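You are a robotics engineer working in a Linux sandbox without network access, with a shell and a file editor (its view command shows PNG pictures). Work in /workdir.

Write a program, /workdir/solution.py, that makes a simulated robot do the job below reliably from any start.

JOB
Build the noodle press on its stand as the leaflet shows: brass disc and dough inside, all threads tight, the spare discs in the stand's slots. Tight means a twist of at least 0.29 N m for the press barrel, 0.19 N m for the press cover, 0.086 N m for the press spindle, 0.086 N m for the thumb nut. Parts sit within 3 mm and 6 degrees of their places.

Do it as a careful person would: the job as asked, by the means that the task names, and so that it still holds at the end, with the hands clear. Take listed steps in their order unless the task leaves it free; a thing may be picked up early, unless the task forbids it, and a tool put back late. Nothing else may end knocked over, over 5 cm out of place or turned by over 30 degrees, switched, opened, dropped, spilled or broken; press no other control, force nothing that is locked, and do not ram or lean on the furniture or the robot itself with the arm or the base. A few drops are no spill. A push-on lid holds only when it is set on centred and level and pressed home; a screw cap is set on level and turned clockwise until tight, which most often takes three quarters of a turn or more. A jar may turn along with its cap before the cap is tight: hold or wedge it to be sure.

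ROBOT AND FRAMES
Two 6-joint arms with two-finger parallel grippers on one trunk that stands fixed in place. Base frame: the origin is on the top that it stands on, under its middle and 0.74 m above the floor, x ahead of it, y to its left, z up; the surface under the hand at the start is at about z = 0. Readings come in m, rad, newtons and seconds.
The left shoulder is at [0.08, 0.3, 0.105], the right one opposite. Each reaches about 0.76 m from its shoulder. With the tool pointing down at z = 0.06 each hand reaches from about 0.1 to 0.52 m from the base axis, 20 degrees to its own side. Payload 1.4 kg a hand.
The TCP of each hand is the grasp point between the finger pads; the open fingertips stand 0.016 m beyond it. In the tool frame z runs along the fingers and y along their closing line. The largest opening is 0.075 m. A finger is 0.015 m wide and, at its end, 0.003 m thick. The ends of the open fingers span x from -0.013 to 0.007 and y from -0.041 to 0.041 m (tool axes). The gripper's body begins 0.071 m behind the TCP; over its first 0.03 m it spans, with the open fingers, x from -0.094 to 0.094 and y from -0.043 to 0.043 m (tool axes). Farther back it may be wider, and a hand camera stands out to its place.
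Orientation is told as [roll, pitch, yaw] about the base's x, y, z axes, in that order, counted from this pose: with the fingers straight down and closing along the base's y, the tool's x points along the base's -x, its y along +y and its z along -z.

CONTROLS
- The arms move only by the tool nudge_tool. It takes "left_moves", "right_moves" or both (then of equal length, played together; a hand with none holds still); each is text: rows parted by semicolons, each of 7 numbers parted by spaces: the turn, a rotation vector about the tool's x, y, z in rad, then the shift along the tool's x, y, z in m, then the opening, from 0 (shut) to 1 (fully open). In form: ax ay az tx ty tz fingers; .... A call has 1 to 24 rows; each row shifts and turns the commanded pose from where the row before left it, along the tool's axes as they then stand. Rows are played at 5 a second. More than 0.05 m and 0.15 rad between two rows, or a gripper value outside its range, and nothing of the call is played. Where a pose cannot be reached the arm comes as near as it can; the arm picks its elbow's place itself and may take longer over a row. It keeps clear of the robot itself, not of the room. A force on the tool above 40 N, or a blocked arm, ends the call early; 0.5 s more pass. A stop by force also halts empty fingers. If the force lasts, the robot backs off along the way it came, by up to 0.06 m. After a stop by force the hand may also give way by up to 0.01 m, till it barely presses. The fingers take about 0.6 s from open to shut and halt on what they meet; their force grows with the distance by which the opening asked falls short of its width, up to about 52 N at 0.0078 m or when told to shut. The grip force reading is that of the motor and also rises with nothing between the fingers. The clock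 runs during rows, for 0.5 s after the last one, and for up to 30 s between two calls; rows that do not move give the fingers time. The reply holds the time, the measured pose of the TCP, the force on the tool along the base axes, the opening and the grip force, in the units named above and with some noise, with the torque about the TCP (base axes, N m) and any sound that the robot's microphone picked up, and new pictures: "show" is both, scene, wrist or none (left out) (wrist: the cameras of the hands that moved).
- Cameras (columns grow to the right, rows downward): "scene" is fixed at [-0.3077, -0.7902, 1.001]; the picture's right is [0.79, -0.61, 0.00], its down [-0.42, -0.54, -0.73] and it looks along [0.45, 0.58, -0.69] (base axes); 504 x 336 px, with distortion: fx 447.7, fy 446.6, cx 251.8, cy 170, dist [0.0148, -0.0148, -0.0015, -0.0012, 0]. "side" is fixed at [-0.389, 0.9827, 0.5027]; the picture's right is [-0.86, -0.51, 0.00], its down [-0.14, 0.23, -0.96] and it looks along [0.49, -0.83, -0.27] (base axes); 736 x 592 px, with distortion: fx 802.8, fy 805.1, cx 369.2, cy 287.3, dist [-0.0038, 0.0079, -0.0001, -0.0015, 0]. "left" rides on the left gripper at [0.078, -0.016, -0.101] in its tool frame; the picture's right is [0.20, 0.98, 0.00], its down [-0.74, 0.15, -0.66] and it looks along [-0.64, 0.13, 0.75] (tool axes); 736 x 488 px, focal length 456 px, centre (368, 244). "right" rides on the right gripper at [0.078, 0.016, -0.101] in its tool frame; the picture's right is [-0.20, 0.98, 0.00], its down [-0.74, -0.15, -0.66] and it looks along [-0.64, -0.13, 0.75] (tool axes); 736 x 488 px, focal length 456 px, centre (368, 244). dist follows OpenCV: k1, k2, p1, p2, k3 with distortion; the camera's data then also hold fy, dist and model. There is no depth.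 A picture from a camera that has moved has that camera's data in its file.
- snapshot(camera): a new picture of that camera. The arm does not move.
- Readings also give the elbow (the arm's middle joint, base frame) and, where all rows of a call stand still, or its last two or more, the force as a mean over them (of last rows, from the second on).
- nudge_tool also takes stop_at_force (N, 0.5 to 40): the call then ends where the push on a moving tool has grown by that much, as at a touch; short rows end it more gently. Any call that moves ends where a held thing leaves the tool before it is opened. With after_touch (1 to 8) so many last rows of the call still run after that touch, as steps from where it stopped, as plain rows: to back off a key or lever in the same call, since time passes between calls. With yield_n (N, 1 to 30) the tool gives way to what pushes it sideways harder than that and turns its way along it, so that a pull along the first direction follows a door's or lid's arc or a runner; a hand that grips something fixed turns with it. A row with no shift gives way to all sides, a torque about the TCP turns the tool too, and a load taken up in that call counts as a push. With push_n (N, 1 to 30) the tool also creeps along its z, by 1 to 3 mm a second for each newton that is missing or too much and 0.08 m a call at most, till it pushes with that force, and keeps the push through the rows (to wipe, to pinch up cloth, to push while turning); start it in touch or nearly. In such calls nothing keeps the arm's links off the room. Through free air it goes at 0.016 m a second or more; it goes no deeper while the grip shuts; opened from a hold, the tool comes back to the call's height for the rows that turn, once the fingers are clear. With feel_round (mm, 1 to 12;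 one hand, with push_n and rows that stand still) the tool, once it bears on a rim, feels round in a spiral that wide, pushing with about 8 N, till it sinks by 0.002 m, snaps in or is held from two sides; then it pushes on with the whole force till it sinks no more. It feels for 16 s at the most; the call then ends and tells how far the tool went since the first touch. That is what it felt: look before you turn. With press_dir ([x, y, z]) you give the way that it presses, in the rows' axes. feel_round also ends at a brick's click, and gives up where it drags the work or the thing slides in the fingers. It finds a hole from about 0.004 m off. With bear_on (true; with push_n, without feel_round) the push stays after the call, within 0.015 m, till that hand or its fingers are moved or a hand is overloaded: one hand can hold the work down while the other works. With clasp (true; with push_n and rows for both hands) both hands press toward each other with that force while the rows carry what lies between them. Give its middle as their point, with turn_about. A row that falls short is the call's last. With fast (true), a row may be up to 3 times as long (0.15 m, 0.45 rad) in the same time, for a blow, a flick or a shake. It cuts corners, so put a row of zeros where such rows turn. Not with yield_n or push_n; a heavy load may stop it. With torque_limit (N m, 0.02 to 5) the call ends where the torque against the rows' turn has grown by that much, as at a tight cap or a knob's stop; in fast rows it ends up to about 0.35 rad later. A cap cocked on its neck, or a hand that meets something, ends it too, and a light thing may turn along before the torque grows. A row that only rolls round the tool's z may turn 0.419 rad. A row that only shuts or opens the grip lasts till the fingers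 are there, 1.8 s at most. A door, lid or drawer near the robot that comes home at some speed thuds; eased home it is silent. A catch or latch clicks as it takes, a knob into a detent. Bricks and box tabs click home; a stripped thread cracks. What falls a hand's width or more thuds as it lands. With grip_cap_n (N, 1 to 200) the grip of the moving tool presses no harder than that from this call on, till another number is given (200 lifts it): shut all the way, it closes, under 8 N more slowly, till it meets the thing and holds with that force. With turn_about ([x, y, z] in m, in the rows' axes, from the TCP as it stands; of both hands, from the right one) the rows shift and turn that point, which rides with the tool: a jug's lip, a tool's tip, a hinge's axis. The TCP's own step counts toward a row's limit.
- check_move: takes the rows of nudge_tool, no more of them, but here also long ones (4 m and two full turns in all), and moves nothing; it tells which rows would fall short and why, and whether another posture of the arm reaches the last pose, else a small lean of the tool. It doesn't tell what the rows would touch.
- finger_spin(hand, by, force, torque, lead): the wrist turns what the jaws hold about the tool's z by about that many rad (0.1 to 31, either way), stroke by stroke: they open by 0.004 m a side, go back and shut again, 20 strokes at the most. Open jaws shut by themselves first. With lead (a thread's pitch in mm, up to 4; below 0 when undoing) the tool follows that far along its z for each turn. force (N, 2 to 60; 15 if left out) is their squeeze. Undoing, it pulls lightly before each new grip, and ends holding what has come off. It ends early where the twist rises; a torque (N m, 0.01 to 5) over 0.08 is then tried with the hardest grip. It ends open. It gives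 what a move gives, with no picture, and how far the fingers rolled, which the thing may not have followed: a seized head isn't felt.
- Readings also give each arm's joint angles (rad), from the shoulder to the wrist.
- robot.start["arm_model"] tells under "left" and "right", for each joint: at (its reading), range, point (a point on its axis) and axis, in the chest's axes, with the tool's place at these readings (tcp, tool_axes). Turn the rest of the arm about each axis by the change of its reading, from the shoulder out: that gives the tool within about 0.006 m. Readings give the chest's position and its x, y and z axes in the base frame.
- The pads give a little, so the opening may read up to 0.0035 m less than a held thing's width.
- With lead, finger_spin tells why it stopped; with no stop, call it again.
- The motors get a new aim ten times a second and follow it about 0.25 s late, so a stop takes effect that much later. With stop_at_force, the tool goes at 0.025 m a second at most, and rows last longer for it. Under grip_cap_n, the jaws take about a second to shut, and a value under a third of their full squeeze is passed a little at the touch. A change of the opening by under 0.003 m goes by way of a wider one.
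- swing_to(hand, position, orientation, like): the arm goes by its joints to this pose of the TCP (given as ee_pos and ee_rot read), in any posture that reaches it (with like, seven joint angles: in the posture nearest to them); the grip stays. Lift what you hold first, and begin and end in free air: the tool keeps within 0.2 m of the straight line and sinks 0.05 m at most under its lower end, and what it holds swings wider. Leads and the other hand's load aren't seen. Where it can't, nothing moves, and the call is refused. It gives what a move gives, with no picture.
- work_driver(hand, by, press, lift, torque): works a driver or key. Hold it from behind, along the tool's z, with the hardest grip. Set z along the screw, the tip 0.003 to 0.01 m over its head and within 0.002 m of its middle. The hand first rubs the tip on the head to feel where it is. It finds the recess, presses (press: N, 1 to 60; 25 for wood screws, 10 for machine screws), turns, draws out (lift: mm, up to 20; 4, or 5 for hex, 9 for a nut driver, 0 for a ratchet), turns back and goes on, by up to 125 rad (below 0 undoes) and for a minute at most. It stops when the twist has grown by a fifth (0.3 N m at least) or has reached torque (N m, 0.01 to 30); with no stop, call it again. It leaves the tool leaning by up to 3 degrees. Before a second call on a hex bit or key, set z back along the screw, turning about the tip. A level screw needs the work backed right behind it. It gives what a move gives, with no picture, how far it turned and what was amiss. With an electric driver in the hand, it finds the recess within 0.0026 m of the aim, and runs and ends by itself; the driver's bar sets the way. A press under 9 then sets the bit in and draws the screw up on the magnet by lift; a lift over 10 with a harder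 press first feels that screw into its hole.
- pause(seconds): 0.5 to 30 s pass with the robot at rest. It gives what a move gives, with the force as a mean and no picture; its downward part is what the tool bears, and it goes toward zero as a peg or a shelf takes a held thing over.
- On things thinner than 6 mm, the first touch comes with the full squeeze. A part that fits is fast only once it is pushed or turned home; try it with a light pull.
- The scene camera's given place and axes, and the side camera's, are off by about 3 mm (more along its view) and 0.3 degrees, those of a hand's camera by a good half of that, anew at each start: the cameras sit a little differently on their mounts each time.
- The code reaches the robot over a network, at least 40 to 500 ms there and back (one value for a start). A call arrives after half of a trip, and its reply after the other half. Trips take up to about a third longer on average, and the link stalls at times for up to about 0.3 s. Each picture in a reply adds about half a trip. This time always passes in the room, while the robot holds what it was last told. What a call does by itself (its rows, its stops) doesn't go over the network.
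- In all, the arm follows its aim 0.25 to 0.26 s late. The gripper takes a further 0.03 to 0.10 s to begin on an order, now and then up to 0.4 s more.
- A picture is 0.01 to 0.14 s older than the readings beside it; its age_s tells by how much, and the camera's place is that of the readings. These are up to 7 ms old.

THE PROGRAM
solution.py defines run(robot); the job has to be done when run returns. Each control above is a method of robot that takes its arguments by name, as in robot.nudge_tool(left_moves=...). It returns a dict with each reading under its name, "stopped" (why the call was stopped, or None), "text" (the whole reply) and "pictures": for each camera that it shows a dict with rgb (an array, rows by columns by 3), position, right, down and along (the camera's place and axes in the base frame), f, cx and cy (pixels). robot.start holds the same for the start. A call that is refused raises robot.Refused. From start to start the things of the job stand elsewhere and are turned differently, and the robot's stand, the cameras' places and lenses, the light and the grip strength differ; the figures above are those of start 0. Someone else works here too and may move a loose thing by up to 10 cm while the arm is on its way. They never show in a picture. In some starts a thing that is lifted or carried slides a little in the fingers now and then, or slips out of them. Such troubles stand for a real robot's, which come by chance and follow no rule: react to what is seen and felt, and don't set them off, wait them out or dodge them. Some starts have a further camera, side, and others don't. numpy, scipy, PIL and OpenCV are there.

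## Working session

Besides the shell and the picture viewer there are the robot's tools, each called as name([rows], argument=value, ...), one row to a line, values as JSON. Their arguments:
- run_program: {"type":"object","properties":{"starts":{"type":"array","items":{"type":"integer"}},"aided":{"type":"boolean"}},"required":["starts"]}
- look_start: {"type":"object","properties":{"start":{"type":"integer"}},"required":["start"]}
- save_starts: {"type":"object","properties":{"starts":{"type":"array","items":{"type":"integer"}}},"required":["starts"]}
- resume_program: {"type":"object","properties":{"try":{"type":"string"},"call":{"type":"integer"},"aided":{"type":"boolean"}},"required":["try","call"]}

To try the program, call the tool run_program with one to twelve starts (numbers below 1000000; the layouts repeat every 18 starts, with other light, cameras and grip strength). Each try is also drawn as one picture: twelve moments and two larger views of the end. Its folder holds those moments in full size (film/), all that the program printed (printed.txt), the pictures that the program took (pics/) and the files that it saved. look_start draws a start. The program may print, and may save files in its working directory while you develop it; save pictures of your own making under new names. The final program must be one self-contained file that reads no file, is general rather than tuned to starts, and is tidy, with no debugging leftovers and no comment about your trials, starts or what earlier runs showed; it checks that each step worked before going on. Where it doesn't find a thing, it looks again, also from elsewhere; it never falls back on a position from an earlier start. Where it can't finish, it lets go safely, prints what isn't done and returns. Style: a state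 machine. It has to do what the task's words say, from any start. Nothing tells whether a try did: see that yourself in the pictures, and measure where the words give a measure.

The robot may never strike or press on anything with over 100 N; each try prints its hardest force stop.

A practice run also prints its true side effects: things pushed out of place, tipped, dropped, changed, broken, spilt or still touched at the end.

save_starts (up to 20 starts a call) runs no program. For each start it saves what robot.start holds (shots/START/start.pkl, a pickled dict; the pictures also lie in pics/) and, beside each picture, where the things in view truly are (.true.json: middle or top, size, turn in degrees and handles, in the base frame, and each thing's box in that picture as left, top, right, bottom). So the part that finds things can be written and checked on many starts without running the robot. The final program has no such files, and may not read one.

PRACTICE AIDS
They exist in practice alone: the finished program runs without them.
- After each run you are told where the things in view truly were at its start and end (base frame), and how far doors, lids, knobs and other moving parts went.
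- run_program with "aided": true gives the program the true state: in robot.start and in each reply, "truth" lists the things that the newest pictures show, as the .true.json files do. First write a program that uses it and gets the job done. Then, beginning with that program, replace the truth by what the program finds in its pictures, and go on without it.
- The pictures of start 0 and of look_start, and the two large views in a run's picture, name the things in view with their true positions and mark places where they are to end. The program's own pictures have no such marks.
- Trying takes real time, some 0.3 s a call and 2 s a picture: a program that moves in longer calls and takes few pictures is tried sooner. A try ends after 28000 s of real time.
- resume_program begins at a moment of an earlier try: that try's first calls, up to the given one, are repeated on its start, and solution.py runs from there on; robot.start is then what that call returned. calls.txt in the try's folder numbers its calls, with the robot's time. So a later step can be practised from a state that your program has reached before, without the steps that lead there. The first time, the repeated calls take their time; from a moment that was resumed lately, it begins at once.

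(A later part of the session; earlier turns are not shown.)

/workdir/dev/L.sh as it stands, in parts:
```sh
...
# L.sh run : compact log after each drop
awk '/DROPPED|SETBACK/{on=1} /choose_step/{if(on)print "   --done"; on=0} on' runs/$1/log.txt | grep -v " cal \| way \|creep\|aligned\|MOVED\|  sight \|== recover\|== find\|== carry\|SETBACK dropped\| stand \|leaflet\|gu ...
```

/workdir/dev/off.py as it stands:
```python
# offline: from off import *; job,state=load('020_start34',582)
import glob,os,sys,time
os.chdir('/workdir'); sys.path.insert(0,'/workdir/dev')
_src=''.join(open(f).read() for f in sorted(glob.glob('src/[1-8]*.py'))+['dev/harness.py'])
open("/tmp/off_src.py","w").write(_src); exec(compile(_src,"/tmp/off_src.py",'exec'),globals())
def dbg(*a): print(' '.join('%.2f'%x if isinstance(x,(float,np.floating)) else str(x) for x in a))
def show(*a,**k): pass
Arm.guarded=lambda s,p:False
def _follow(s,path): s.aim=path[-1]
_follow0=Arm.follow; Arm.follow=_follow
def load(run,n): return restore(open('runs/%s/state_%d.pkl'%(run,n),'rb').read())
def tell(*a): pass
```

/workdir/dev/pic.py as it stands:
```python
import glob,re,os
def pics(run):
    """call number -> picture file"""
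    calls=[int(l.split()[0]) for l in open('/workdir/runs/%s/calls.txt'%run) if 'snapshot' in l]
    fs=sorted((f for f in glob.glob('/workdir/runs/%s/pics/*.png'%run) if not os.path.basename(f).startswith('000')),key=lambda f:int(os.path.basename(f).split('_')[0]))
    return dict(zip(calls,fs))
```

```bash
cd /workdir && cat src/50_arm.py src/55_hand.py
```

```text
# ---------------------------------------------------------------------------------------------
# One arm: moving it exactly in spite of its soft joints, and looking through its camera
# ---------------------------------------------------------------------------------------------

STIFFNESS = np.array([80.0, 80, 80, 10, 10, 10])
FRICTION_LAG = np.array([5, 9, 9, 6.5, 5, 4.5]) * 1e-3
ROWS_PER_CALL = 24


class Setback(Exception):
    """A step did not go as planned."""


def eased(count):
    """Fractions of a way, one for each row, that start and stop gently."""
    rows = np.arange(count) + 0.5
    speed = np.minimum(np.minimum(rows + 0.5, count - rows) / 2, 1)
    return np.cumsum(speed) / speed.sum()


def row(start, goal, opening):
    step = inv(start) @ goal
    numbers = (*rotvec(step), *step[:3, 3], np.clip(opening / FULL_OPENING, 0, 1))
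    return " ".join("%.7f" % number for number in numbers)


class Arm:
    """command is the pose that the robot was last given, aim the joint angles that are meant, lead
    the way that each joint last went, and trim what makes up for a miss. held is the pose of the
    load in the tool frame, and gripped the width at which the fingers met it."""

    def __init__(self, robot, hand):
        self.robot, self.hand, self.reply = robot, hand, robot.start
        self.calibration = Calibration(hand)
        self.command, self.aim, self.lead, self.trim = self.reading, self.angles, 0.0, 0.0
        self.opening, self.grip_cap = FULL_OPENING, 200
        self.load, self.held, self.gripped = None, None, 0.0
        self.stated_mount = inv(self.reading) @ camera_pose(robot.start["pictures"][hand])
        self.mount = self.stated_mount

    @property
    def reading(self):
        rotation = Rotation.from_euler("xyz", self.reply[self.hand + "_ee_rot"]).as_matrix()
        return pose(self.reply[self.hand + "_ee_pos"], rotation @ FINGERS_DOWN)

    @property
    def angles(self):
        return joints(self.hand, self.reading)

    @property
    def lean(self):
        return np.clip((joints(self.hand, self.command) - self.angles) / 0.004, -1, 1)

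    @property
    def tool(self):
        return self.calibration.tool(self.angles, self.lean)

    @property
    def aimed(self):
        return self.calibration.tool(self.aim)

    @property
    def width(self):
        return self.reply[self.hand + "_grip_width"]

    @property
    def torque(self):
        """The torque against a clockwise turn about the vertical."""
        return self.reply[self.hand + "_torque"][2]

    @property
    def emptied(self):
        return ("left the tool" in (self.reply.get("stopped") or "")
                or self.reply[self.hand + "_grasp_force"] < 0.8
                or self.width < 0.7 * self.gripped - 2 * MM)

    def solve(self, tool):
        angles = self.calibration.angles(tool)
        if self.calibration.margin(angles).min() < 0:
            raise Setback("a pose is out of reach")
        return angles

    def send(self, commands, fast=False, **stops):
        """Plays joint commands, one a row. Tells whether one of the given stops cut that short."""
        rows, previous = [], joints(self.hand, self.command)
        longest = np.array([0.048, 0.147]) * (3 if fast else 1)
        for angles in np.clip(commands, JOINT_LOW + 0.004, JOINT_HIGH - 0.004):
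            way = twist_between(self.command, chain(self.hand, angles)[0])
            pieces = int((norm(way.reshape(2, 3), axis=1) / longest).max()) + 1
            for target in chain(self.hand, np.linspace(previous, angles, pieces + 1)[1:])[0]:
                rows.append(row(self.command, target, self.opening))
                self.command = target
            previous = angles
        for first in range(0, len(rows), ROWS_PER_CALL):
            moves = {self.hand + "_moves": ";".join(rows[first:first + ROWS_PER_CALL]), **stops}
            self.reply = self.robot.nudge_tool(grip_cap_n=self.grip_cap, fast=fast, **moves)
            if self.reply["stopped"]:
                self.halted()
                if stops and not self.emptied:
                    return True
                raise Setback(self.reply["stopped"])
            if "out of reach" in self.reply["text"]:
                self.regain_command()
                raise Setback("the %s arm fell short" % self.hand)
            if self.load and self.emptied:
                raise Setback("the %s has left the fingers" % self.load)
        return False

    def halted(self):
        self.command, self.aim, self.lead, self.trim = self.reading, self.angles, 0.0, 0.0

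    def regain_command(self):
        """Sets the commanded pose to the present one, where it is only roughly known."""
        self.halted()
        with suppress(self.robot.Refused):
            self.reply = self.robot.swing_to(hand=self.hand,
                                             position=self.reply[self.hand + "_ee_pos"],
                                             orientation=self.reply[self.hand + "_ee_rot"])

    def guarded(self, path):
        """Whether the robot would halt the arm on this path to keep it clear of itself."""
        some = np.unique(np.linspace(0, len(path) - 1, ROWS_PER_CALL).round().astype(int))
        tools = [self.command, *chain(self.hand, np.array(path)[some])[0]]
        rows = ";".join(row(a, b, self.opening) for a, b in zip(tools, tools[1:]))
        answer = self.robot.check_move(**{self.hand + "_moves": rows})["text"]
        dbg("  guard", answer[:300]) if "would meet" in answer else None
        return "would meet" in answer

    def commands(self, path, trim=0.0, press=0.0):
        """Commands that lead each joint along a path by what friction and the load hold it back,
        and that press down with so many newtons."""
        commands, lift = [], (KINDS[self.load].weight if self.load else 0) - press
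        for angles in path:
            self.lead = np.clip(self.lead + (angles + trim - self.aim - self.trim) / 1.5e-3, -1, 1)
            self.aim, self.trim = angles, trim
            tool, points, axes = chain(self.hand, angles)
            sag = lift * np.cross(axes, apply(tool, PAD) - points)[:, 2] / STIFFNESS
            commands.append(angles + trim + FRICTION_LAG * self.lead + sag)
        return commands

    def straight(self, start, goal, step_mm):
        """Joint angles along a straight line of the tool."""
        way = twist_between(start, goal)
        count = max(norm(way[:3]) / (step_mm * MM), norm(way[3:]) / 0.1)
        return self.solve(twisted(start, np.outer(eased(int(count + 2)), way), start[:3, 3]))

    def paced(self, corners, speed=1.0):
        """Joint angles, a row apart at travelling speed, along straight lines of the joints."""
        fine = np.vstack([np.linspace(a, b, 8) for a, b in zip(corners, corners[1:])])
        tools = chain(self.hand, fine)[0]
        shifts = norm(np.diff(tools[:, :3, 3], axis=0), axis=1)
        turns = norm(np.diff(tools[:, :3, :3], axis=0), axis=(1, 2)) / np.sqrt(2)
        rows = np.r_[0, np.cumsum(np.maximum(shifts / 0.04, turns / 0.135) / speed + 1e-6)]
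        marks = eased(int(rows[-1] + 2.5)) * rows[-1]
        return np.transpose([np.interp(marks, rows, column) for column in fine.T])

    def follow(self, path):
        self.send(self.commands([*path, path[-1]]))

    def move(self, *goals, step_mm=10.0):
        starts = (self.aimed, *goals)
        self.follow(np.vstack([self.straight(a, b, step_mm) for a, b in zip(starts, goals)]))

    def creep(self, goal):
        """Goes through free air by short steps, each of which makes up for some of the miss."""
        start = self.aimed
        way = twist_between(start, goal)
        for share in np.linspace(0, 1, int(norm(way[:3]) / (2.6 * MM)) + 2)[1:]:
            trim = self.trim + 0.5 * (self.aim - self.calibration.angles(self.tool))
            self.send(self.commands([self.solve(twisted(start, share * way, start[:3, 3]))], trim))
            dbg("  creep", share, twist_between(self.aimed, self.tool, (self.tool @ self.held)[:3, 3] if self.load else None) / U, self.trim * 1e3)

    def lower(self, goal):
        """Sinks by short steps to just under a goal, or until something bears the tool. Tells how
        high over the goal it ends."""
        height = (self.aimed - goal)[2, 3]
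        while -2 * MM < (self.tool - goal)[2, 3] < height + 5.5 * MM:
            height -= 2.5 * MM
            self.send(self.commands([self.solve(shifted(goal, height * Z))], self.trim))
        dbg("  lowered", height / MM, twist_between(goal, self.tool, (goal @ self.held)[:3, 3]) / U)
        return (self.tool - goal)[2, 3]

    def rub(self, goal, centre, count):
        """Goes to and fro over a goal, another way at each count, while a rim bears the load. Gives
        the goal, moved under the tool if that has sunk."""
        rows, height = (count + np.arange(1, ROWS_PER_CALL + 1) / ROWS_PER_CALL), self.tool[2, 3]
        shifts = rot(np.outer(3.7 * rows, Z)) @ X * np.sin(3 * np.pi * rows)[:, None]
        turns = np.outer(np.sin(2 * np.pi * rows), Z)
        twists = np.c_[shifts * min(3 + count / 2, 5) * MM, turns * min(2 + count, 6) * DEG]
        self.send(self.commands(self.solve(twisted(self.aimed, twists, centre)), self.trim))
        dbg("  rubbed", count, twist_between(goal, self.tool, centre) / U, self.reply[self.hand + "_wrist_force"])
        if self.tool[2, 3] > height - 2.5 * MM:
            return goal
        return twisted(goal, twist_between(goal, self.tool, centre) * [1, 1, 0, 0, 0, 1], centre)

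    def arc(self, start, centre, angle, sink=0.0, step=0.14):
        """Joint angles that turn the tool clockwise about an upright axis."""
        twists = np.outer(eased(int(abs(angle) / step + 2.5)), np.r_[-sink * Z, -angle * Z])
        return self.solve(twisted(start, twists, centre))

    def shut(self, squeeze):
        """Closes the fingers. On a soft thing they are then kept from going much further."""
        self.opening, self.grip_cap, soft = 0, squeeze, squeeze < 8
        self.send([joints(self.hand, self.command)] * (2 if soft else 1))
        self.gripped = self.width
        if soft:
            self.opening = self.width - 1.8 * MM

    def release(self, opening):
        """Takes the strain off the arm, and opens the fingers."""
        self.aim, self.lead, self.trim, self.load = self.angles, 0.0, 0.0, None
        self.send([self.aim])
        self.opening = min(opening, FULL_OPENING)
        self.send([self.aim] * 2)

    def find_mount(self, pictures):
        """Finds where the camera sits from how the open fingers show in its pictures."""
        views = [View(picture) for picture in pictures]
        for view in views:
            view.camera = self.stated_mount
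        wires, offsets = finger_wires(self.hand, self.width), np.arange(-7, 7.1, 0.5) * MM
        moves = np.array([pose(self.stated_mount[:3, :3] @ [a, b, 0])
                          for a in offsets for b in offsets])
        best = moves[rate_moves(views, wires, np.eye(4), moves, 3).argmax()]
        fit = Fit(views, wires, np.eye(4), spread(2, 0.2), (6, 4, 2),
                  pivot=self.stated_mount[:3, 3], start=best)
        self.mount = inv(fit.place) @ self.stated_mount

    def picture(self):
        return self.robot.snapshot(camera=self.hand)["pictures"][self.hand]

    def look(self):
        view = View(self.picture())
        view.camera = self.tool @ self.mount
        mask_fingers(view, self.tool, self.width)
        return view


class Worker(Arm):
    """An arm that knows the room and the other arm, and keeps clear of them."""

    def __init__(self, robot, hand):
        super().__init__(robot, hand)
        self.room, self.other = None, None

    def balls(self, angles, opening=None, loaded=False):
        opening = max(self.opening, self.width) if opening is None else opening
        finger = FINGER_BALLS + [0, opening / 2, 0, 0]
        local = np.vstack([finger, finger * [1, -1, 1, 1], HAND_BALLS])
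        local[:, 1] *= -SIDE[self.hand]
        if loaded and self.load:
            corners = apply(self.held, KINDS[self.load].corners)
            local = np.vstack([np.c_[corners, np.zeros(len(corners))], local])
        _, points, axes = chain(self.hand, angles + self.calibration.values[:6])
        links = [points[4] + 0.06 * axes[4], *np.linspace(points[3], points[2], 5)[:-1],
                 *np.linspace(points[2], points[1], 5), points[0] * [1, 1, 0.25]]
        centres = [apply(self.calibration.tool(angles), local[:, :3]),
                   apply(self.calibration.ends()[0], np.stack(links, -2))]
        return Balls(np.concatenate(centres, -2), np.r_[local[:, 3], LINK_RADII])

    def body(self):
        return self.balls(self.angles, self.width), np.eye(4)

    def gaps(self, angles, opening=None, without=(), beside=None, loaded=False):
        """How far the arm stays from each obstacle, from itself, and from the other arm, which
        stands where it is or at each of the joint angles in beside."""
        centres, radii = self.balls(angles, opening, loaded)
        free, free_radii = centres[..., :-UPRIGHT_LINKS, :], radii[:-UPRIGHT_LINKS]
        upright = centres[..., -UPRIGHT_LINKS:, :], radii[-UPRIGHT_LINKS:]
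        guard = apply(self.calibration.tool(angles), GUARD_BALLS[:, :3] * [1, -SIDE[self.hand], 1])
        gaps = [(shape.distance(apply(inv(place), free)) - free_radii).min(-1)
                for shape, place in self.room.obstacles(without)]
        gaps += [ball_gaps(centres[..., :-len(LINK_RADII), :], radii[:-len(LINK_RADII)], *upright),
                 ball_gaps(guard, GUARD_BALLS[:, 3], *upright)]
        gaps += [ball_gaps(free, free_radii, *self.other.balls(posture, loaded=True)) - 12 * MM
                 for posture in ([self.other.aim] if beside is None else beside)]
        return np.stack(gaps, -1)

    def dislike(self, tools, opening=None, without=(), beside=None):
        """A cost for each tool pose: for joints near their ends and for things near the arm."""
        angles = self.calibration.angles(tools)
        margin = self.calibration.margin(angles)
        cost, able = np.full(margin.shape, np.inf), margin > 0.05
        if able.any():
            gaps = np.maximum(self.gaps(angles[able], opening, without, beside), -2 * MM)
            crowding = np.where(gaps > -2 * MM, 2 * np.exp(-gaps / (4 * MM)), np.inf).sum(-1)
            cost[able] = (crowding + 3 * np.exp(-margin[able] / 0.08)
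                          + 0.15 * norm(angles[able][:, 4:], axis=-1))
        return cost

    def berth(self, path):
        """The distance that a path keeps from things, but for leaving and reaching close quarters."""
        fine = np.vstack([np.linspace(a, b, 2, endpoint=False)
                          for a, b in zip([self.aim, *path], path)] + [path[-1]])
        tools = chain(self.hand, fine)[0]
        wrists = apply(tools, -WRIST_TO_TCP) - shoulder(self.hand)
        if (self.calibration.margin(path).min() < min(self.calibration.margin(self.aim), 0)
                or norm(wrists[:, :2], axis=1).min() < 0.05):
            return -np.inf
        kept = gaps = self.gaps(fine, loaded=True)
        for end in (0, -1):
            away = norm((tools - tools[end])[:, :3, 3], axis=1)[:, None] + 1e-4
            kept = np.maximum(kept, (gaps - gaps[end] + 0.3 * np.abs(gaps[end]) + MM) / (6 * away))
        return kept.min()

    def toll(self, path):
        """A path's length in rows, and more for skimming the ground, where things get moved."""
        centres, radii = self.balls(np.array([self.aim, *path]), loaded=True)
        lowest = (centres[..., 2] - radii)[:, :-len(LINK_RADII)].min(1)
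        strides = norm(np.diff(centres[:, 0, :2], axis=0), axis=1)
        return len(path) + 100 * strides[lowest[1:] + lowest[:-1] < 0.21].sum()

    def retreats(self, angles):
        """These joint angles, and some that draw the tool up or back from there."""
        tool = self.calibration.tool(angles)
        back = self.calibration.angles(shifted(tool @ pose(-0.07 * Z), 0.01 * Z))
        return [angles, self.raised(back, 0),
                *(self.raised(angles, height) for height in (0.04, 0.09, 0.15, 0.22))]

    def clear_ways(self, goal):
        """Paths over and round things, the best first. Where all are tight it varies the roomiest,
        and by and by makes do with less room at less speed."""
        rng, tight = np.random.default_rng(0), []
        ways = [(a, (a + b) / 2, b) for a in self.retreats(self.aim) for b in self.retreats(goal)]
        for wanted in np.geomspace(25, 6, 12) * MM:
            paths = [(self.paced([self.aim, *way, goal]), way) for way in ways]
            for path, way in sorted(paths, key=lambda pair: self.toll(pair[0])):
                berth = self.berth(path)
                if berth > wanted:
                    dbg("way", berth / MM, wanted < 0.025, len(path))
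                    yield self.paced([self.aim, *way, goal], min(berth / 0.025, 1))
                else:
                    tight.append((berth, way))
            best, tight = best_first(tight)[:6], []
            ways = best + list(rng.normal(best * 5, 8 * wanted))

    def way_to(self, goal):
        if self.gaps(goal, loaded=True).min() > -3 * MM:
            for path in islice(self.clear_ways(goal), 12):
                if not self.guarded(path):
                    return path
        raise Setback("no clear way for the %s arm" % self.hand)

    def travel(self, tool):
        goal = self.solve(tool)
        if norm(goal - self.aim) > 0.02:
            self.follow(self.way_to(goal))

    def travel_to_best(self, tools, costs):
        """Goes to the least disliked of some poses to which there is a way; tells if it did."""
        for index in np.argsort(costs)[:min(4, np.isfinite(costs).sum())]:
            try:
                path = self.way_to(self.solve(tools[index]))
            except Setback:
                continue
            self.follow(path)
            return True
        return False

    def raised(self, angles, height, margin=0.15):
        """The joint angles with the tool so much higher, tipped outward as far as that needs."""
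        tool = shifted(self.calibration.tool(angles), height * Z)
        tips = np.outer(np.arange(0, 1.3, 0.02), [np.sin(angles[0]), -np.cos(angles[0]), 0])
        choices = self.calibration.angles(turn_about(tool[:3, 3], tips) @ tool)
        return choices[np.minimum(self.calibration.margin(choices), margin).argmax()]

    def lift(self, height):
        heights = eased(int(height / 0.009 + 2)) * height
        self.follow([self.raised(self.aim, up, np.clip(self.calibration.margin(self.aim), 0, 0.05))
                     for up in heights])

    def polar(self, reach, bearing, height, pitch, yaw=0):
        """A tool pose told from the arm's foot; bearing and yaw count outward, in degrees."""
        tool = (pose(shoulder(self.hand) * [1, 1, 0]) @ about(Z, SIDE[self.hand] * bearing * DEG)
                @ pose([reach, 0, height]) @ about(Z, SIDE[self.hand] * yaw * DEG)
                @ about(Y, np.pi - pitch * DEG))
        return self.calibration.tool(self.raised(self.calibration.angles(tool), 0, 0.04))

    @property
    def parked(self):
        return self.polar(0.25, 0, 0.2, 25)

    def park(self):
        self.travel(self.parked)

    def view_from(self, point, distances, pitches, yaws, slant=35, beside=None, floor=0.11):
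        """Goes where the camera sees a point, slant degrees off the tool's axis, if it can."""
        eye, bearing = self.mount[:3, 3], heading(point - shoulder(self.hand))
        ray = np.sin(slant * DEG) * unit(-eye * [1, 1, 0]) + np.cos(slant * DEG) * Z
        distance, pitch, yaw = np.reshape(np.meshgrid(distances, pitches, yaws), (3, -1))
        tools = (pose(point) @ about(Z, bearing + yaw * DEG) @ about(Y, np.pi - pitch * DEG)
                 @ pose(-eye - np.outer(distance, ray)))
        costs = self.dislike(tools, beside=beside) + 8 * distance + pitch * DEG
        things = [*self.room.things(), self.other.body()]
        for index in np.flatnonzero(np.isfinite(costs)):
            camera = apply(tools[index], eye)
            before = point + 0.05 * unit(camera - point) + 0.015 * np.array([X, -X, Y, -Y])
            costs[index] += hidden(before, camera, things).sum()
        return self.travel_to_best(tools, np.where(tools[:, 2, 3] > floor, costs, np.inf))
```

```bash
cd /workdir && awk '/DROPPED press cover/{on=1} on' runs/037_start171/log.txt | grep -v " cal \| way \|creep\|aligned\|  sight \|guard" | sed 's/ real [0-9]*//; s/  */ /g' | cut -d' ' -f2,4- | cut -c1-170 | head -90
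```

```text
446 DROPPED press cover
446 SETBACK dropped
446 == recover press cover
449 == take_stance press cover
451 gauge 81.01 0.15
451 stroke 2.07 right pitch 22.00 140.00
457 == screw press cover
461 stroke 2.69 False 140.00 T 0.06 w 54.00
461 TRUTH s cover [329 -77 120 148] yaw 106 tilt 1 s stand [ 330 -120 12 49] yaw -90 tilt 0
466 stroke 3.08 False 140.00 T 0.06 w 55.60
466 TRUTH s cover [330 -75 119 146] yaw -34 tilt 0 s stand [ 330 -120 12 49] yaw -90 tilt 0
471 stroke 3.47 False 140.00 T 0.07 w 53.90
471 TRUTH s cover [330 -77 118 146] yaw -164 tilt 1 s stand [ 330 -120 12 49] yaw -90 tilt 0
475 gauge 76.08 0.36
476 == screw press cover
480 stroke 3.85 False 140.00 T 0.08 w 55.80
480 TRUTH s cover [329 -75 118 145] yaw 57 tilt 1 s stand [ 330 -120 12 49] yaw -90 tilt 0
485 stroke 4.24 False 140.00 T 0.06 w 55.20
485 TRUTH s cover [330 -75 117 143] yaw -81 tilt 0 s stand [ 330 -120 12 49] yaw -90 tilt 0
490 stroke 4.63 False 140.00 T 0.08 w 54.40
490 TRUTH s cover [329 -76 116 143] yaw 140 tilt 1 s stand [ 330 -120 12 49] yaw -90 tilt 0
494 gauge 73.82 0.39
495 == tighten press cover
498 twist 2 0.08 [0.6, 0.3, 5.4] 0.99
498 TRUTH s cover [330 -75 116 142] yaw 138 tilt 0 s stand [ 330 -120 12 49] yaw -90 tilt 0 ed ring [330 -75 38 54] yaw -34 tilt 0 spindle [ 375 -355 12 115] yaw -90 tilt
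499 twist 4 0.06 [1.4, 0.5, 5.5] 2.90
499 TRUTH s cover [330 -75 116 143] yaw 137 tilt 0 s stand [ 330 -120 12 49] yaw -90 tilt 0 ed ring [330 -75 38 54] yaw -34 tilt 0 spindle [ 375 -355 12 115] yaw -90 tilt
500 twist 6 0.11 [2.1, 1.2, 6.1] 5.05
500 TRUTH s cover [330 -75 116 142] yaw 134 tilt 0 s stand [ 330 -120 12 49] yaw -90 tilt 0 ed ring [330 -75 38 54] yaw -34 tilt 0 spindle [ 375 -355 12 115] yaw -90 tilt
501 twist 8 0.07 [1.2, 1.8, 6.3] 6.82
501 TRUTH s cover [330 -75 116 142] yaw 133 tilt 0 s stand [ 330 -120 12 49] yaw -90 tilt 0 ed ring [330 -75 38 54] yaw -34 tilt 0 spindle [ 375 -355 12 115] yaw -90 tilt
502 twist 10 0.09 [-0.6, -0.2, 4.1] 8.82
502 TRUTH s cover [330 -75 116 142] yaw 131 tilt 0 s stand [ 330 -120 12 49] yaw -90 tilt 0 ed ring [330 -75 38 54] yaw -34 tilt 0 spindle [ 375 -355 12 115] yaw -90 tilt
503 twist 12 0.07 [1.2, 1.2, 5.9] 10.86
503 TRUTH s cover [330 -75 116 142] yaw 129 tilt 0 s stand [ 330 -120 12 49] yaw -90 tilt 0 ed ring [330 -75 38 54] yaw -34 tilt 0 spindle [ 375 -355 12 115] yaw -90 tilt
504 twist 14 0.06 [0.7, 0.4, 4.4] 12.92
504 TRUTH s cover [330 -75 116 142] yaw 127 tilt 0 s stand [ 330 -120 12 49] yaw -90 tilt 0 ed ring [330 -75 38 54] yaw -34 tilt 0 spindle [ 375 -355 12 115] yaw -90 tilt
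505 twist 16 0.04 [-0.4, -0.4, 3.9] 14.74
505 TRUTH s cover [330 -75 116 142] yaw 125 tilt 0 s stand [ 330 -120 12 49] yaw -90 tilt 0 ed ring [330 -75 38 54] yaw -34 tilt 0 spindle [ 375 -355 12 115] yaw -90 tilt
506 twist 18 0.07 [1.8, 1.0, 6.7] 16.99
506 TRUTH s cover [330 -75 116 142] yaw 122 tilt 0 s stand [ 330 -120 12 49] yaw -90 tilt 0 ed ring [330 -75 38 54] yaw -34 tilt 0 spindle [ 375 -355 12 115] yaw -90 tilt
507 twist 20 0.07 [-0.3, 0.5, 4.0] 18.62
507 TRUTH s cover [330 -75 116 142] yaw 121 tilt 0 s stand [ 330 -120 12 49] yaw -90 tilt 0 ed ring [330 -75 38 54] yaw -34 tilt 0 spindle [ 375 -355 12 115] yaw -90 tilt
508 twist 22 0.11 [0.1, -0.2, 4.9] 20.72
508 TRUTH s cover [330 -75 116 142] yaw 119 tilt 0 s stand [ 330 -120 12 49] yaw -90 tilt 0 ed ring [330 -75 38 54] yaw -34 tilt 0 spindle [ 375 -355 12 115] yaw -90 tilt
509 twist 24 0.07 [-1.4, 0.2, 5.0] 22.63
509 TRUTH s cover [330 -75 116 143] yaw 117 tilt 0 s stand [ 330 -120 12 49] yaw -90 tilt 0 ed ring [330 -75 38 54] yaw -34 tilt 0 spindle [ 375 -355 12 115] yaw -90 tilt
510 twist 26 0.10 [0.1, -1.4, 3.6] 24.70
510 TRUTH s cover [330 -75 116 143] yaw 115 tilt 0 s stand [ 330 -120 12 49] yaw -90 tilt 0 ed ring [330 -75 38 54] yaw -34 tilt 0 spindle [ 375 -355 12 115] yaw -90 tilt
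511 twist 28 0.04 [1.4, 0.4, 5.0] 26.63
511 TRUTH s cover [330 -75 116 143] yaw 113 tilt 0 s stand [ 330 -120 12 49] yaw -90 tilt 0 ed ring [330 -75 38 54] yaw -34 tilt 0 spindle [ 375 -355 12 115] yaw -90 tilt
512 twist 30 0.11 [0.3, 0.1, 4.8] 28.87
512 TRUTH s cover [330 -75 116 143] yaw 111 tilt 0 s stand [ 330 -120 12 49] yaw -90 tilt 0 ed ring [330 -75 38 54] yaw -34 tilt 0 spindle [ 375 -355 12 115] yaw -90 tilt
513 twist 32 0.08 [0.9, 1.0, 4.7] 30.65
513 TRUTH s cover [330 -75 116 143] yaw 109 tilt 0 s stand [ 330 -120 12 49] yaw -90 tilt 0 ed ring [330 -75 38 54] yaw -34 tilt 0 spindle [ 375 -355 12 115] yaw -90 tilt
514 twist 34 0.05 [-0.9, -2.2, 1.1] 32.96
514 TRUTH s cover [330 -75 116 143] yaw 107 tilt 0 s stand [ 330 -120 12 49] yaw -90 tilt 0 ed ring [330 -75 38 54] yaw -34 tilt 0 spindle [ 375 -355 12 115] yaw -90 tilt
515 twist 36 0.08 [-1.3, -1.1, 2.2] 34.81
515 TRUTH s cover [330 -75 116 142] yaw 105 tilt 0 s stand [ 330 -120 12 49] yaw -90 tilt 0 ed ring [330 -75 38 54] yaw -34 tilt 0 spindle [ 375 -355 12 115] yaw -90 tilt
516 twist 38 0.10 [-1.9, -1.7, 3.2] 36.68
516 TRUTH s cover [330 -75 116 142] yaw 103 tilt 0 s stand [ 330 -120 12 49] yaw -90 tilt 0 ed ring [330 -75 38 54] yaw -34 tilt 0 spindle [ 375 -355 12 115] yaw -90 tilt
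517 twist 40 0.10 [-0.2, 0.1, 6.0] 38.68
517 TRUTH s cover [330 -75 116 142] yaw 101 tilt 0 s stand [ 330 -120 12 49] yaw -90 tilt 0 ed ring [330 -75 38 54] yaw -34 tilt 0 spindle [ 375 -355 12 115] yaw -90 tilt
520 == start_over press cover
520 SETBACK the press cover doesn't take its thread
520 == recover press cover
524 == find press cover
524 == pick press cover
524 grasp right grip 8 pitch 22.00 total 0.58 take 0.28 min 0.28 0.30 relays 0
528 refit press cover 0.46 312 [ 0.75 -1. -0.31 0.44 0.03 -1.42]
530 refit press cover 0.43 304 [ 0.01 -0.11 -0.49 -0.02 0.05 -1.28]
536 width 55.60 33.40
537 !! MOVED six-sided ring [0.33, -0.075, 0.046] [0.323, -0.081, 0.072] -33.00 1
537 !! MOVED brass disc [0.331, -0.075, 0.042] [0.324, -0.081, 0.068] -108.00 1
537 !! MOVED dough roll [0.33, -0.076, 0.071] [0.323, -0.082, 0.097] 176.00 1
537 !! MOVED piston [0.331, -0.075, 0.11] [0.325, -0.081, 0.136] -147.00 1
537 !! MOVED press barrel [0.33, -0.075, 0.085] [0.324, -0.081, 0.111] 63.00 1
537 !! MOVED press cover [0.33, -0.075, 0.129] [0.325, -0.081, 0.155] 102.00 1
538 in hand 0.43 254 [-0.02 0.03 -0.78 0.17 -0.14 -0.05] gain 0.01 width 55.60
538 == carry press cover
540 !! MOVED dough roll [0.323, -0.082, 0.097] [0.326, -0.08, 0.097] -136.00 1
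540 == aim press cover
541 in hand 0.41 253 [ 0.1 -0.12 -0.14 0.16 0.08 -0.05] gain 0.02 width 55.60
542 !! MOVED six-sided ring [0.325, -0.08, 0.072] [0.326, -0.079, 0.06] 15.00 1
542 !! MOVED brass disc [0.325, -0.079, 0.068] [0.326, -0.079, 0.056] -61.00 1
542 !! MOVED dough roll [0.326, -0.08, 0.097] [0.327, -0.08, 0.084] -136.00 1
542 !! MOVED piston [0.327, -0.079, 0.136] [0.327, -0.078, 0.124] -99.00 1
542 !! MOVED press barrel [0.326, -0.079, 0.112] [0.326, -0.079, 0.099] 110.00 1
548 stand 0.64 0.64 371 [-0. 0.23 0. -0. -0. -0.12] was [40. 25.]
548 TRUTH s stand [ 330 -120 12 49] yaw -90 tilt 0
```

```bash
cd /workdir && F='s/ real [0-9]*//; s/  */ /g; s/np.float64//; s/array//; s/\([0-9]\.[0-9][0-9]\)[0-9]*/\1/g'; awk '/DROPPED press barrel/{on=1} on' runs/037_start173/log.txt | grep -v " way \|creep\|guard" | sed "$F" | cut -d' ' -f2,4- | cut -c1-130 | head -32; echo; awk '/DROPPED press barrel/{on=1} on' runs/037_start167/log.txt | grep -v " cal \|creep\|guard\|candid" | sed "$F" | cut -d' ' -f2,4- | cut -c1-230 | head -40
```

```text
195 DROPPED press barrel
195 SETBACK dropped
195 == recover press barrel
197 == take_stance press barrel
198 cal left 0.26 283 [-0.18 -0.15 -0.67 -0.15 -0.3 -0.1 ]
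199 cal right 0.65 196 [ 1.74 -0.7 1.87 0.01 -0.5 -0.15]
199 aligned 0.63 39 [-0.06 0.82 0.07 -0.01 -0.03 0.04]
199 aligned 0.00 1 [-0. -0.02 0. 0. -0. 0. ]
199 aligned 0.64 50 [-2.83 0.85 -2.27 -0.04 0. -0.02]
199 aligned 0.00 0 [0. 0. 0. 0. 0. 0.]
199 SETBACK the press barrel isn't on its thread
199 == recover press barrel
201 == find press barrel
206 cal right 0.50 817 [-1.09 -0.55 0.17 -0.06 -0.19 0.06]
209 cal right 0.56 782 [-1.27 0.34 0.53 -0.03 -0.13 0.22]
212 cal right 0.54 713 [-0.83 0.53 0.18 0.15 -0.24 0.12]
212 candidate 0.08 [380.2 -26.24 79.03] 0.51
212 candidate 0.14 [505.34 39.74 30.57] 89.03
212 candidate 0.16 [514.97 78.02 45.58] 27.29
212 candidate 0.13 [ 529.44 -183.13 23.53] 87.06
212 candidate 0.13 [ 514.07 -115.93 48.38] 40.08
212 candidate 0.18 [501. 133.3 39.8] 32.10
212 find press barrel 0.18 (([501. , 133.3, 39.8]), (32.10))
212 TRUTH barrel [381 -24 48 133] yaw 61 tilt 0
217 cal left 0.50 817 [-0.19 0.11 0.14 -0.03 0.08 -0.01]
220 cal left 0.56 329 [ 0.68 0.23 0.61 -0.05 0.18 0.17]
223 cal left 0.54 916 [-0.82 -0.19 0.27 0.03 0. 0.05]
226 cal left 0.51 790 [ 0.39 0.46 -0.12 -0.03 0.07 0.05]
229 cal left 0.50 920 [-0. 0.6 -0.77 -0. 0.02 -0.16]
232 cal left 0.63 260 [-0.04 0.03 0.37 -0.06 0.07 -0.07]
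235 cal left 0.48 361 [-0.07 0.1 0.24 0. 0.08 -0.07]
238 cal left 0.61 180 [ 0.11 -0.15 0.18 -0.1 0.09 0.14]

186 DROPPED press barrel
186 SETBACK dropped
186 == recover press barrel
188 == find press barrel
188 way 55.06 False 17
191 way 166.57 False 7
194 way 284.46 False 7
197 find press barrel 0.21 (([487.16, 218.19, 60.94]), (35.39))
197 TRUTH barrel [119 368 -6 52] yaw 9 tilt 90
197 way 80.20 False 16
200 way 169.42 False 7
203 way 234.64 False 7
206 find press barrel 0.13 (([362.68, 445.52, 44.63]), (142.14))
206 TRUTH barrel [119 368 -6 52] yaw 9 tilt 90
206 way 90.58 False 11
209 way 59.72 False 5
212 way 81.69 False 6
215 way 84.63 False 8
218 way 132.32 False 10
221 way 77.29 False 8
224 way 115.88 False 10
227 way 64.04 False 5
230 way 155.16 False 5
233 way 117.31 False 9
236 way 180.45 False 11
239 way 131.64 False 8
242 way 190.35 False 9
244 way 64.08 False 8
247 way 56.63 False 5
250 way 85.36 False 6
253 way 84.88 False 8
256 way 128.06 False 10
259 way 74.34 False 8
262 way 96.68 False 10
265 way 52.36 False 5
268 way 145.71 False 5
271 way 79.82 False 10
274 way 75.26 False 11
277 way 134.34 False 8
280 leaflet 0.33 [0.15 0.03 0. ]
```

```bash
cd /workdir && F='s/ real [0-9]*//; s/  */ /g; s/np.float64//; s/array//; s/\([0-9]\.[0-9][0-9]\)[0-9]*/\1/g'; awk '$1>=280' runs/037_start167/log.txt | grep -v " cal \|creep\|candid\| way " | sed "$F" | cut -d' ' -f2,4- | cut -c1-330 | head -30; ls runs/037_start173/pics | grep "^19[89]"; cat dev/k1.py dev/q8.py
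```

```text
280 leaflet 0.33 [0.15 0.03 0. ]
280 find press barrel 0.33 (([123.49, 365.18, 23.25]), (90.0))
280 TRUTH barrel [119 368 -6 52] yaw 9 tilt 90
282 find press barrel 0.33 (([123.49, 365.18, 23.25]), (90.0))
282 TRUTH barrel [119 368 -6 52] yaw 9 tilt 90
282 == pick press barrel
282 grasp left grip 14 pitch 22.01 total 1.14 take 0.94 min 0.94 0.01 relays 0
286 refit press barrel 0.52 108 [-0.03 -1.61 1.92 -0.07 -0. 0.67]
287 !! left hand out of reach, approached as far as the arm can: row 2 (row 2: the arm would meet the robot's body; short by 0.00 m and 0.0 rad)
288 SETBACK the left arm fell short
288 == recover press barrel
290 == find press barrel
290 == pick press barrel
290 grasp left grip 14 pitch 22.08 total 1.15 take 0.95 min 0.95 0.01 relays 0
291 guard left hand would fall short: row 23, 24 (row 23: the arm would meet the robot's body; short by 0.03 m and 0.07 rad; no clear posture reaches the last pose from here)
291 grasp left grip 13 pitch 30.07 total 1.21 take 1.11 min 1.11 0.01 relays 0
292 guard left hand would fall short: row 23, 24 (row 23: the arm would meet the robot's body; short by 0.03 m and 0.08 rad; no clear posture reaches the last pose from here)
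292 grasp left grip 12 pitch 38.07 total 1.58 take 1.55 min 1.54 0.01 relays 0
293 guard left hand would fall short: row 23, 24 (row 23: the arm would meet the robot's body; short by 0.03 m and 0.08 rad; no clear posture reaches the last pose from here)
293 grasp left grip 14 pitch 26.83 total 1.75 take 1.54 min 1.54 0.01 relays 0
294 guard left hand would fall short: row 23, 24 (row 23: the arm would meet the robot's body; short by 0.02 m and 0.05 rad; no clear posture reaches the last pose from here)
294 grasp left grip 12 pitch 40.30 total 4.22 take 4.20 min 4.20 0.01 relays 0
295 guard left hand would fall short: row 22, 23, 24 (row 22: the arm would meet the robot's body; short by 0.00 m and 0.03 rad; no clear posture reaches the last pose from here)
295 SETBACK no hand can take the press barrel
295 == recover press barrel
297 == find press barrel
297 find press barrel 0.00 False
297 TRUTH barrel [119 368 -6 52] yaw 9 tilt 90
371 leaflet 0.34 [0.15 0.03 0. ]
371 find press barrel 0.34 (([123.12, 365.7 , 23.17]), (90.0))
from off import *
def crop(v,c,rad,items,n=240):
    r=rad*v.focal[0]/norm(c-v.eye); sc=n/2/r; u=v.project(c)
    M=np.array([[sc,0,n/2-sc*u[0]],[0,sc,n/2-sc*u[1]]]); im=cv2.warpAffine(np.ascontiguousarray(v.rgb[:,:,::-1]),M,(n,n),flags=cv2.INTER_CUBIC)
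    for k,(s,p) in enumerate(items[:1]):
        q,_=v.contour(s,p); q=q[v.sees(q,items[:k]+items[k+1:])]
        for w in v.project(q)*sc+M[:,2]: cv2.circle(im,(int(round(w[0])),int(round(w[1]))),1,(0,255,0),-1)
    return np.ascontiguousarray(im[::-1,::-1])
def sheet(ims,cols):
    ims=ims+[0*ims[0]]*(-len(ims)%cols); cv2.imwrite('v/a.png',np.vstack([np.hstack(ims[i:i+cols]) for i in range(0,len(ims),cols)]))
if __name__=='__main__':
  ims=[]
  for f in sorted(glob.glob('runs/%s/k_%s_*.pkl'%(sys.argv[1],sys.argv[2]))):
    V,seat,job,T=kept(f)
    if sys.argv[3] in job.step.name:
        ims+=[crop(v,apply(seat,job.step.kind.middle),0.045,[(job.step.kind.shape,seat)]+job.room.things([job.step.name]),200) for v in V]
  sheet(ims[:24],6)
from k1 import *
import off,json,re
from pic import pics
off.dbg=lambda *a:0
def states(run,pat): return [int(l[:4]) for l in open('runs/%s/log.txt'%run) if re.search(pat,l)]
def view(run,n,job,width=0.063):
    f=pics(run)[n]; p=json.load(open(f[:-4]+'.json')); p['rgb']=cv2.imread(f)[:,:,::-1]; v=View(p)
    arm=[a for a in job.arms if a.hand in f.split('/')[-1]][0]
    tool=arm.calibration.tool(joints(arm.hand,v.camera@inv(arm.stated_mount))); v.camera=tool@arm.mount; mask_fingers(v,tool,width); return v
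def unwrap(v,place,zs,half=60,n=120,r=23.25):
    e=apply(inv(place),v.eye); a=heading(e)+np.linspace(-half,half,n)*DEG
    P=np.stack(np.broadcast_arrays(r*MM*np.cos(a)[None],r*MM*np.sin(a)[None],zs[:,None]),-1)
    return cv2.remap(v.rgb,v.project(apply(place,P.reshape(-1,3))).reshape(len(zs),n,2).astype(np.float32),None,cv2.INTER_CUBIC)
if __name__=='__main__':
  ims=[]
  for run in ['024_start%d'%s for s in(41,42,44,48,45,38,53,51)]:
    job,_=load(run,states(run,'== pick press barrel')[-1]); n=states(run,'refit press barrel')
    v=view(run,n[-1],job); pl=job.room.places[BARREL]; K=KINDS[BARREL]
    pl=search([v],K.shape,pl,spread(2.5,1),apply(pl,K.middle)).place
    tip=apply(v.camera@inv(job.arms[0].mount),PAD)
    if apply(inv(pl),tip)[2]<0.04: pl=pl@turn_about(K.middle,np.pi*X)
    im=np.ascontiguousarray(unwrap(v,pl,(85-np.arange(-3,19,0.08))*MM,n=190)[:,:,::-1])
    for z in range(0,19,2): cv2.line(im,(0,int((z+3)/.08)),(8,int((z+3)/.08)),(0,0,255)); cv2.putText(im,str(z),(9,int((z+3)/.08)+4),0,.35,(0,0,255))
    ims.append(im)
  for k in (0,1):
   for run in ['024_start%d'%s for s in(41,42,44,48,45,38,53,51)]:
    for f in sorted(glob.glob('runs/%s/k_aim_*.pkl'%run)):
        V,g,job,T=kept(f)
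        if job.step.name==BARREL:
            v=V[min(k,len(V)-2)]; pl=search([v],K.shape,g,spread(2.5,1),g[:3,3]).place
            if pl[2,2]<0: pl=pl@turn_about(K.middle,np.pi*X)
            im=np.ascontiguousarray(unwrap(v,pl,np.arange(-3,19,0.08)*MM,n=190)[:,:,::-1]); ims.append(im)
            for z in range(0,19,2): cv2.line(im,(0,int((z+3)/.08)),(8,int((z+3)/.08)),(0,0,255))
            break
  sheet(ims,8)
```

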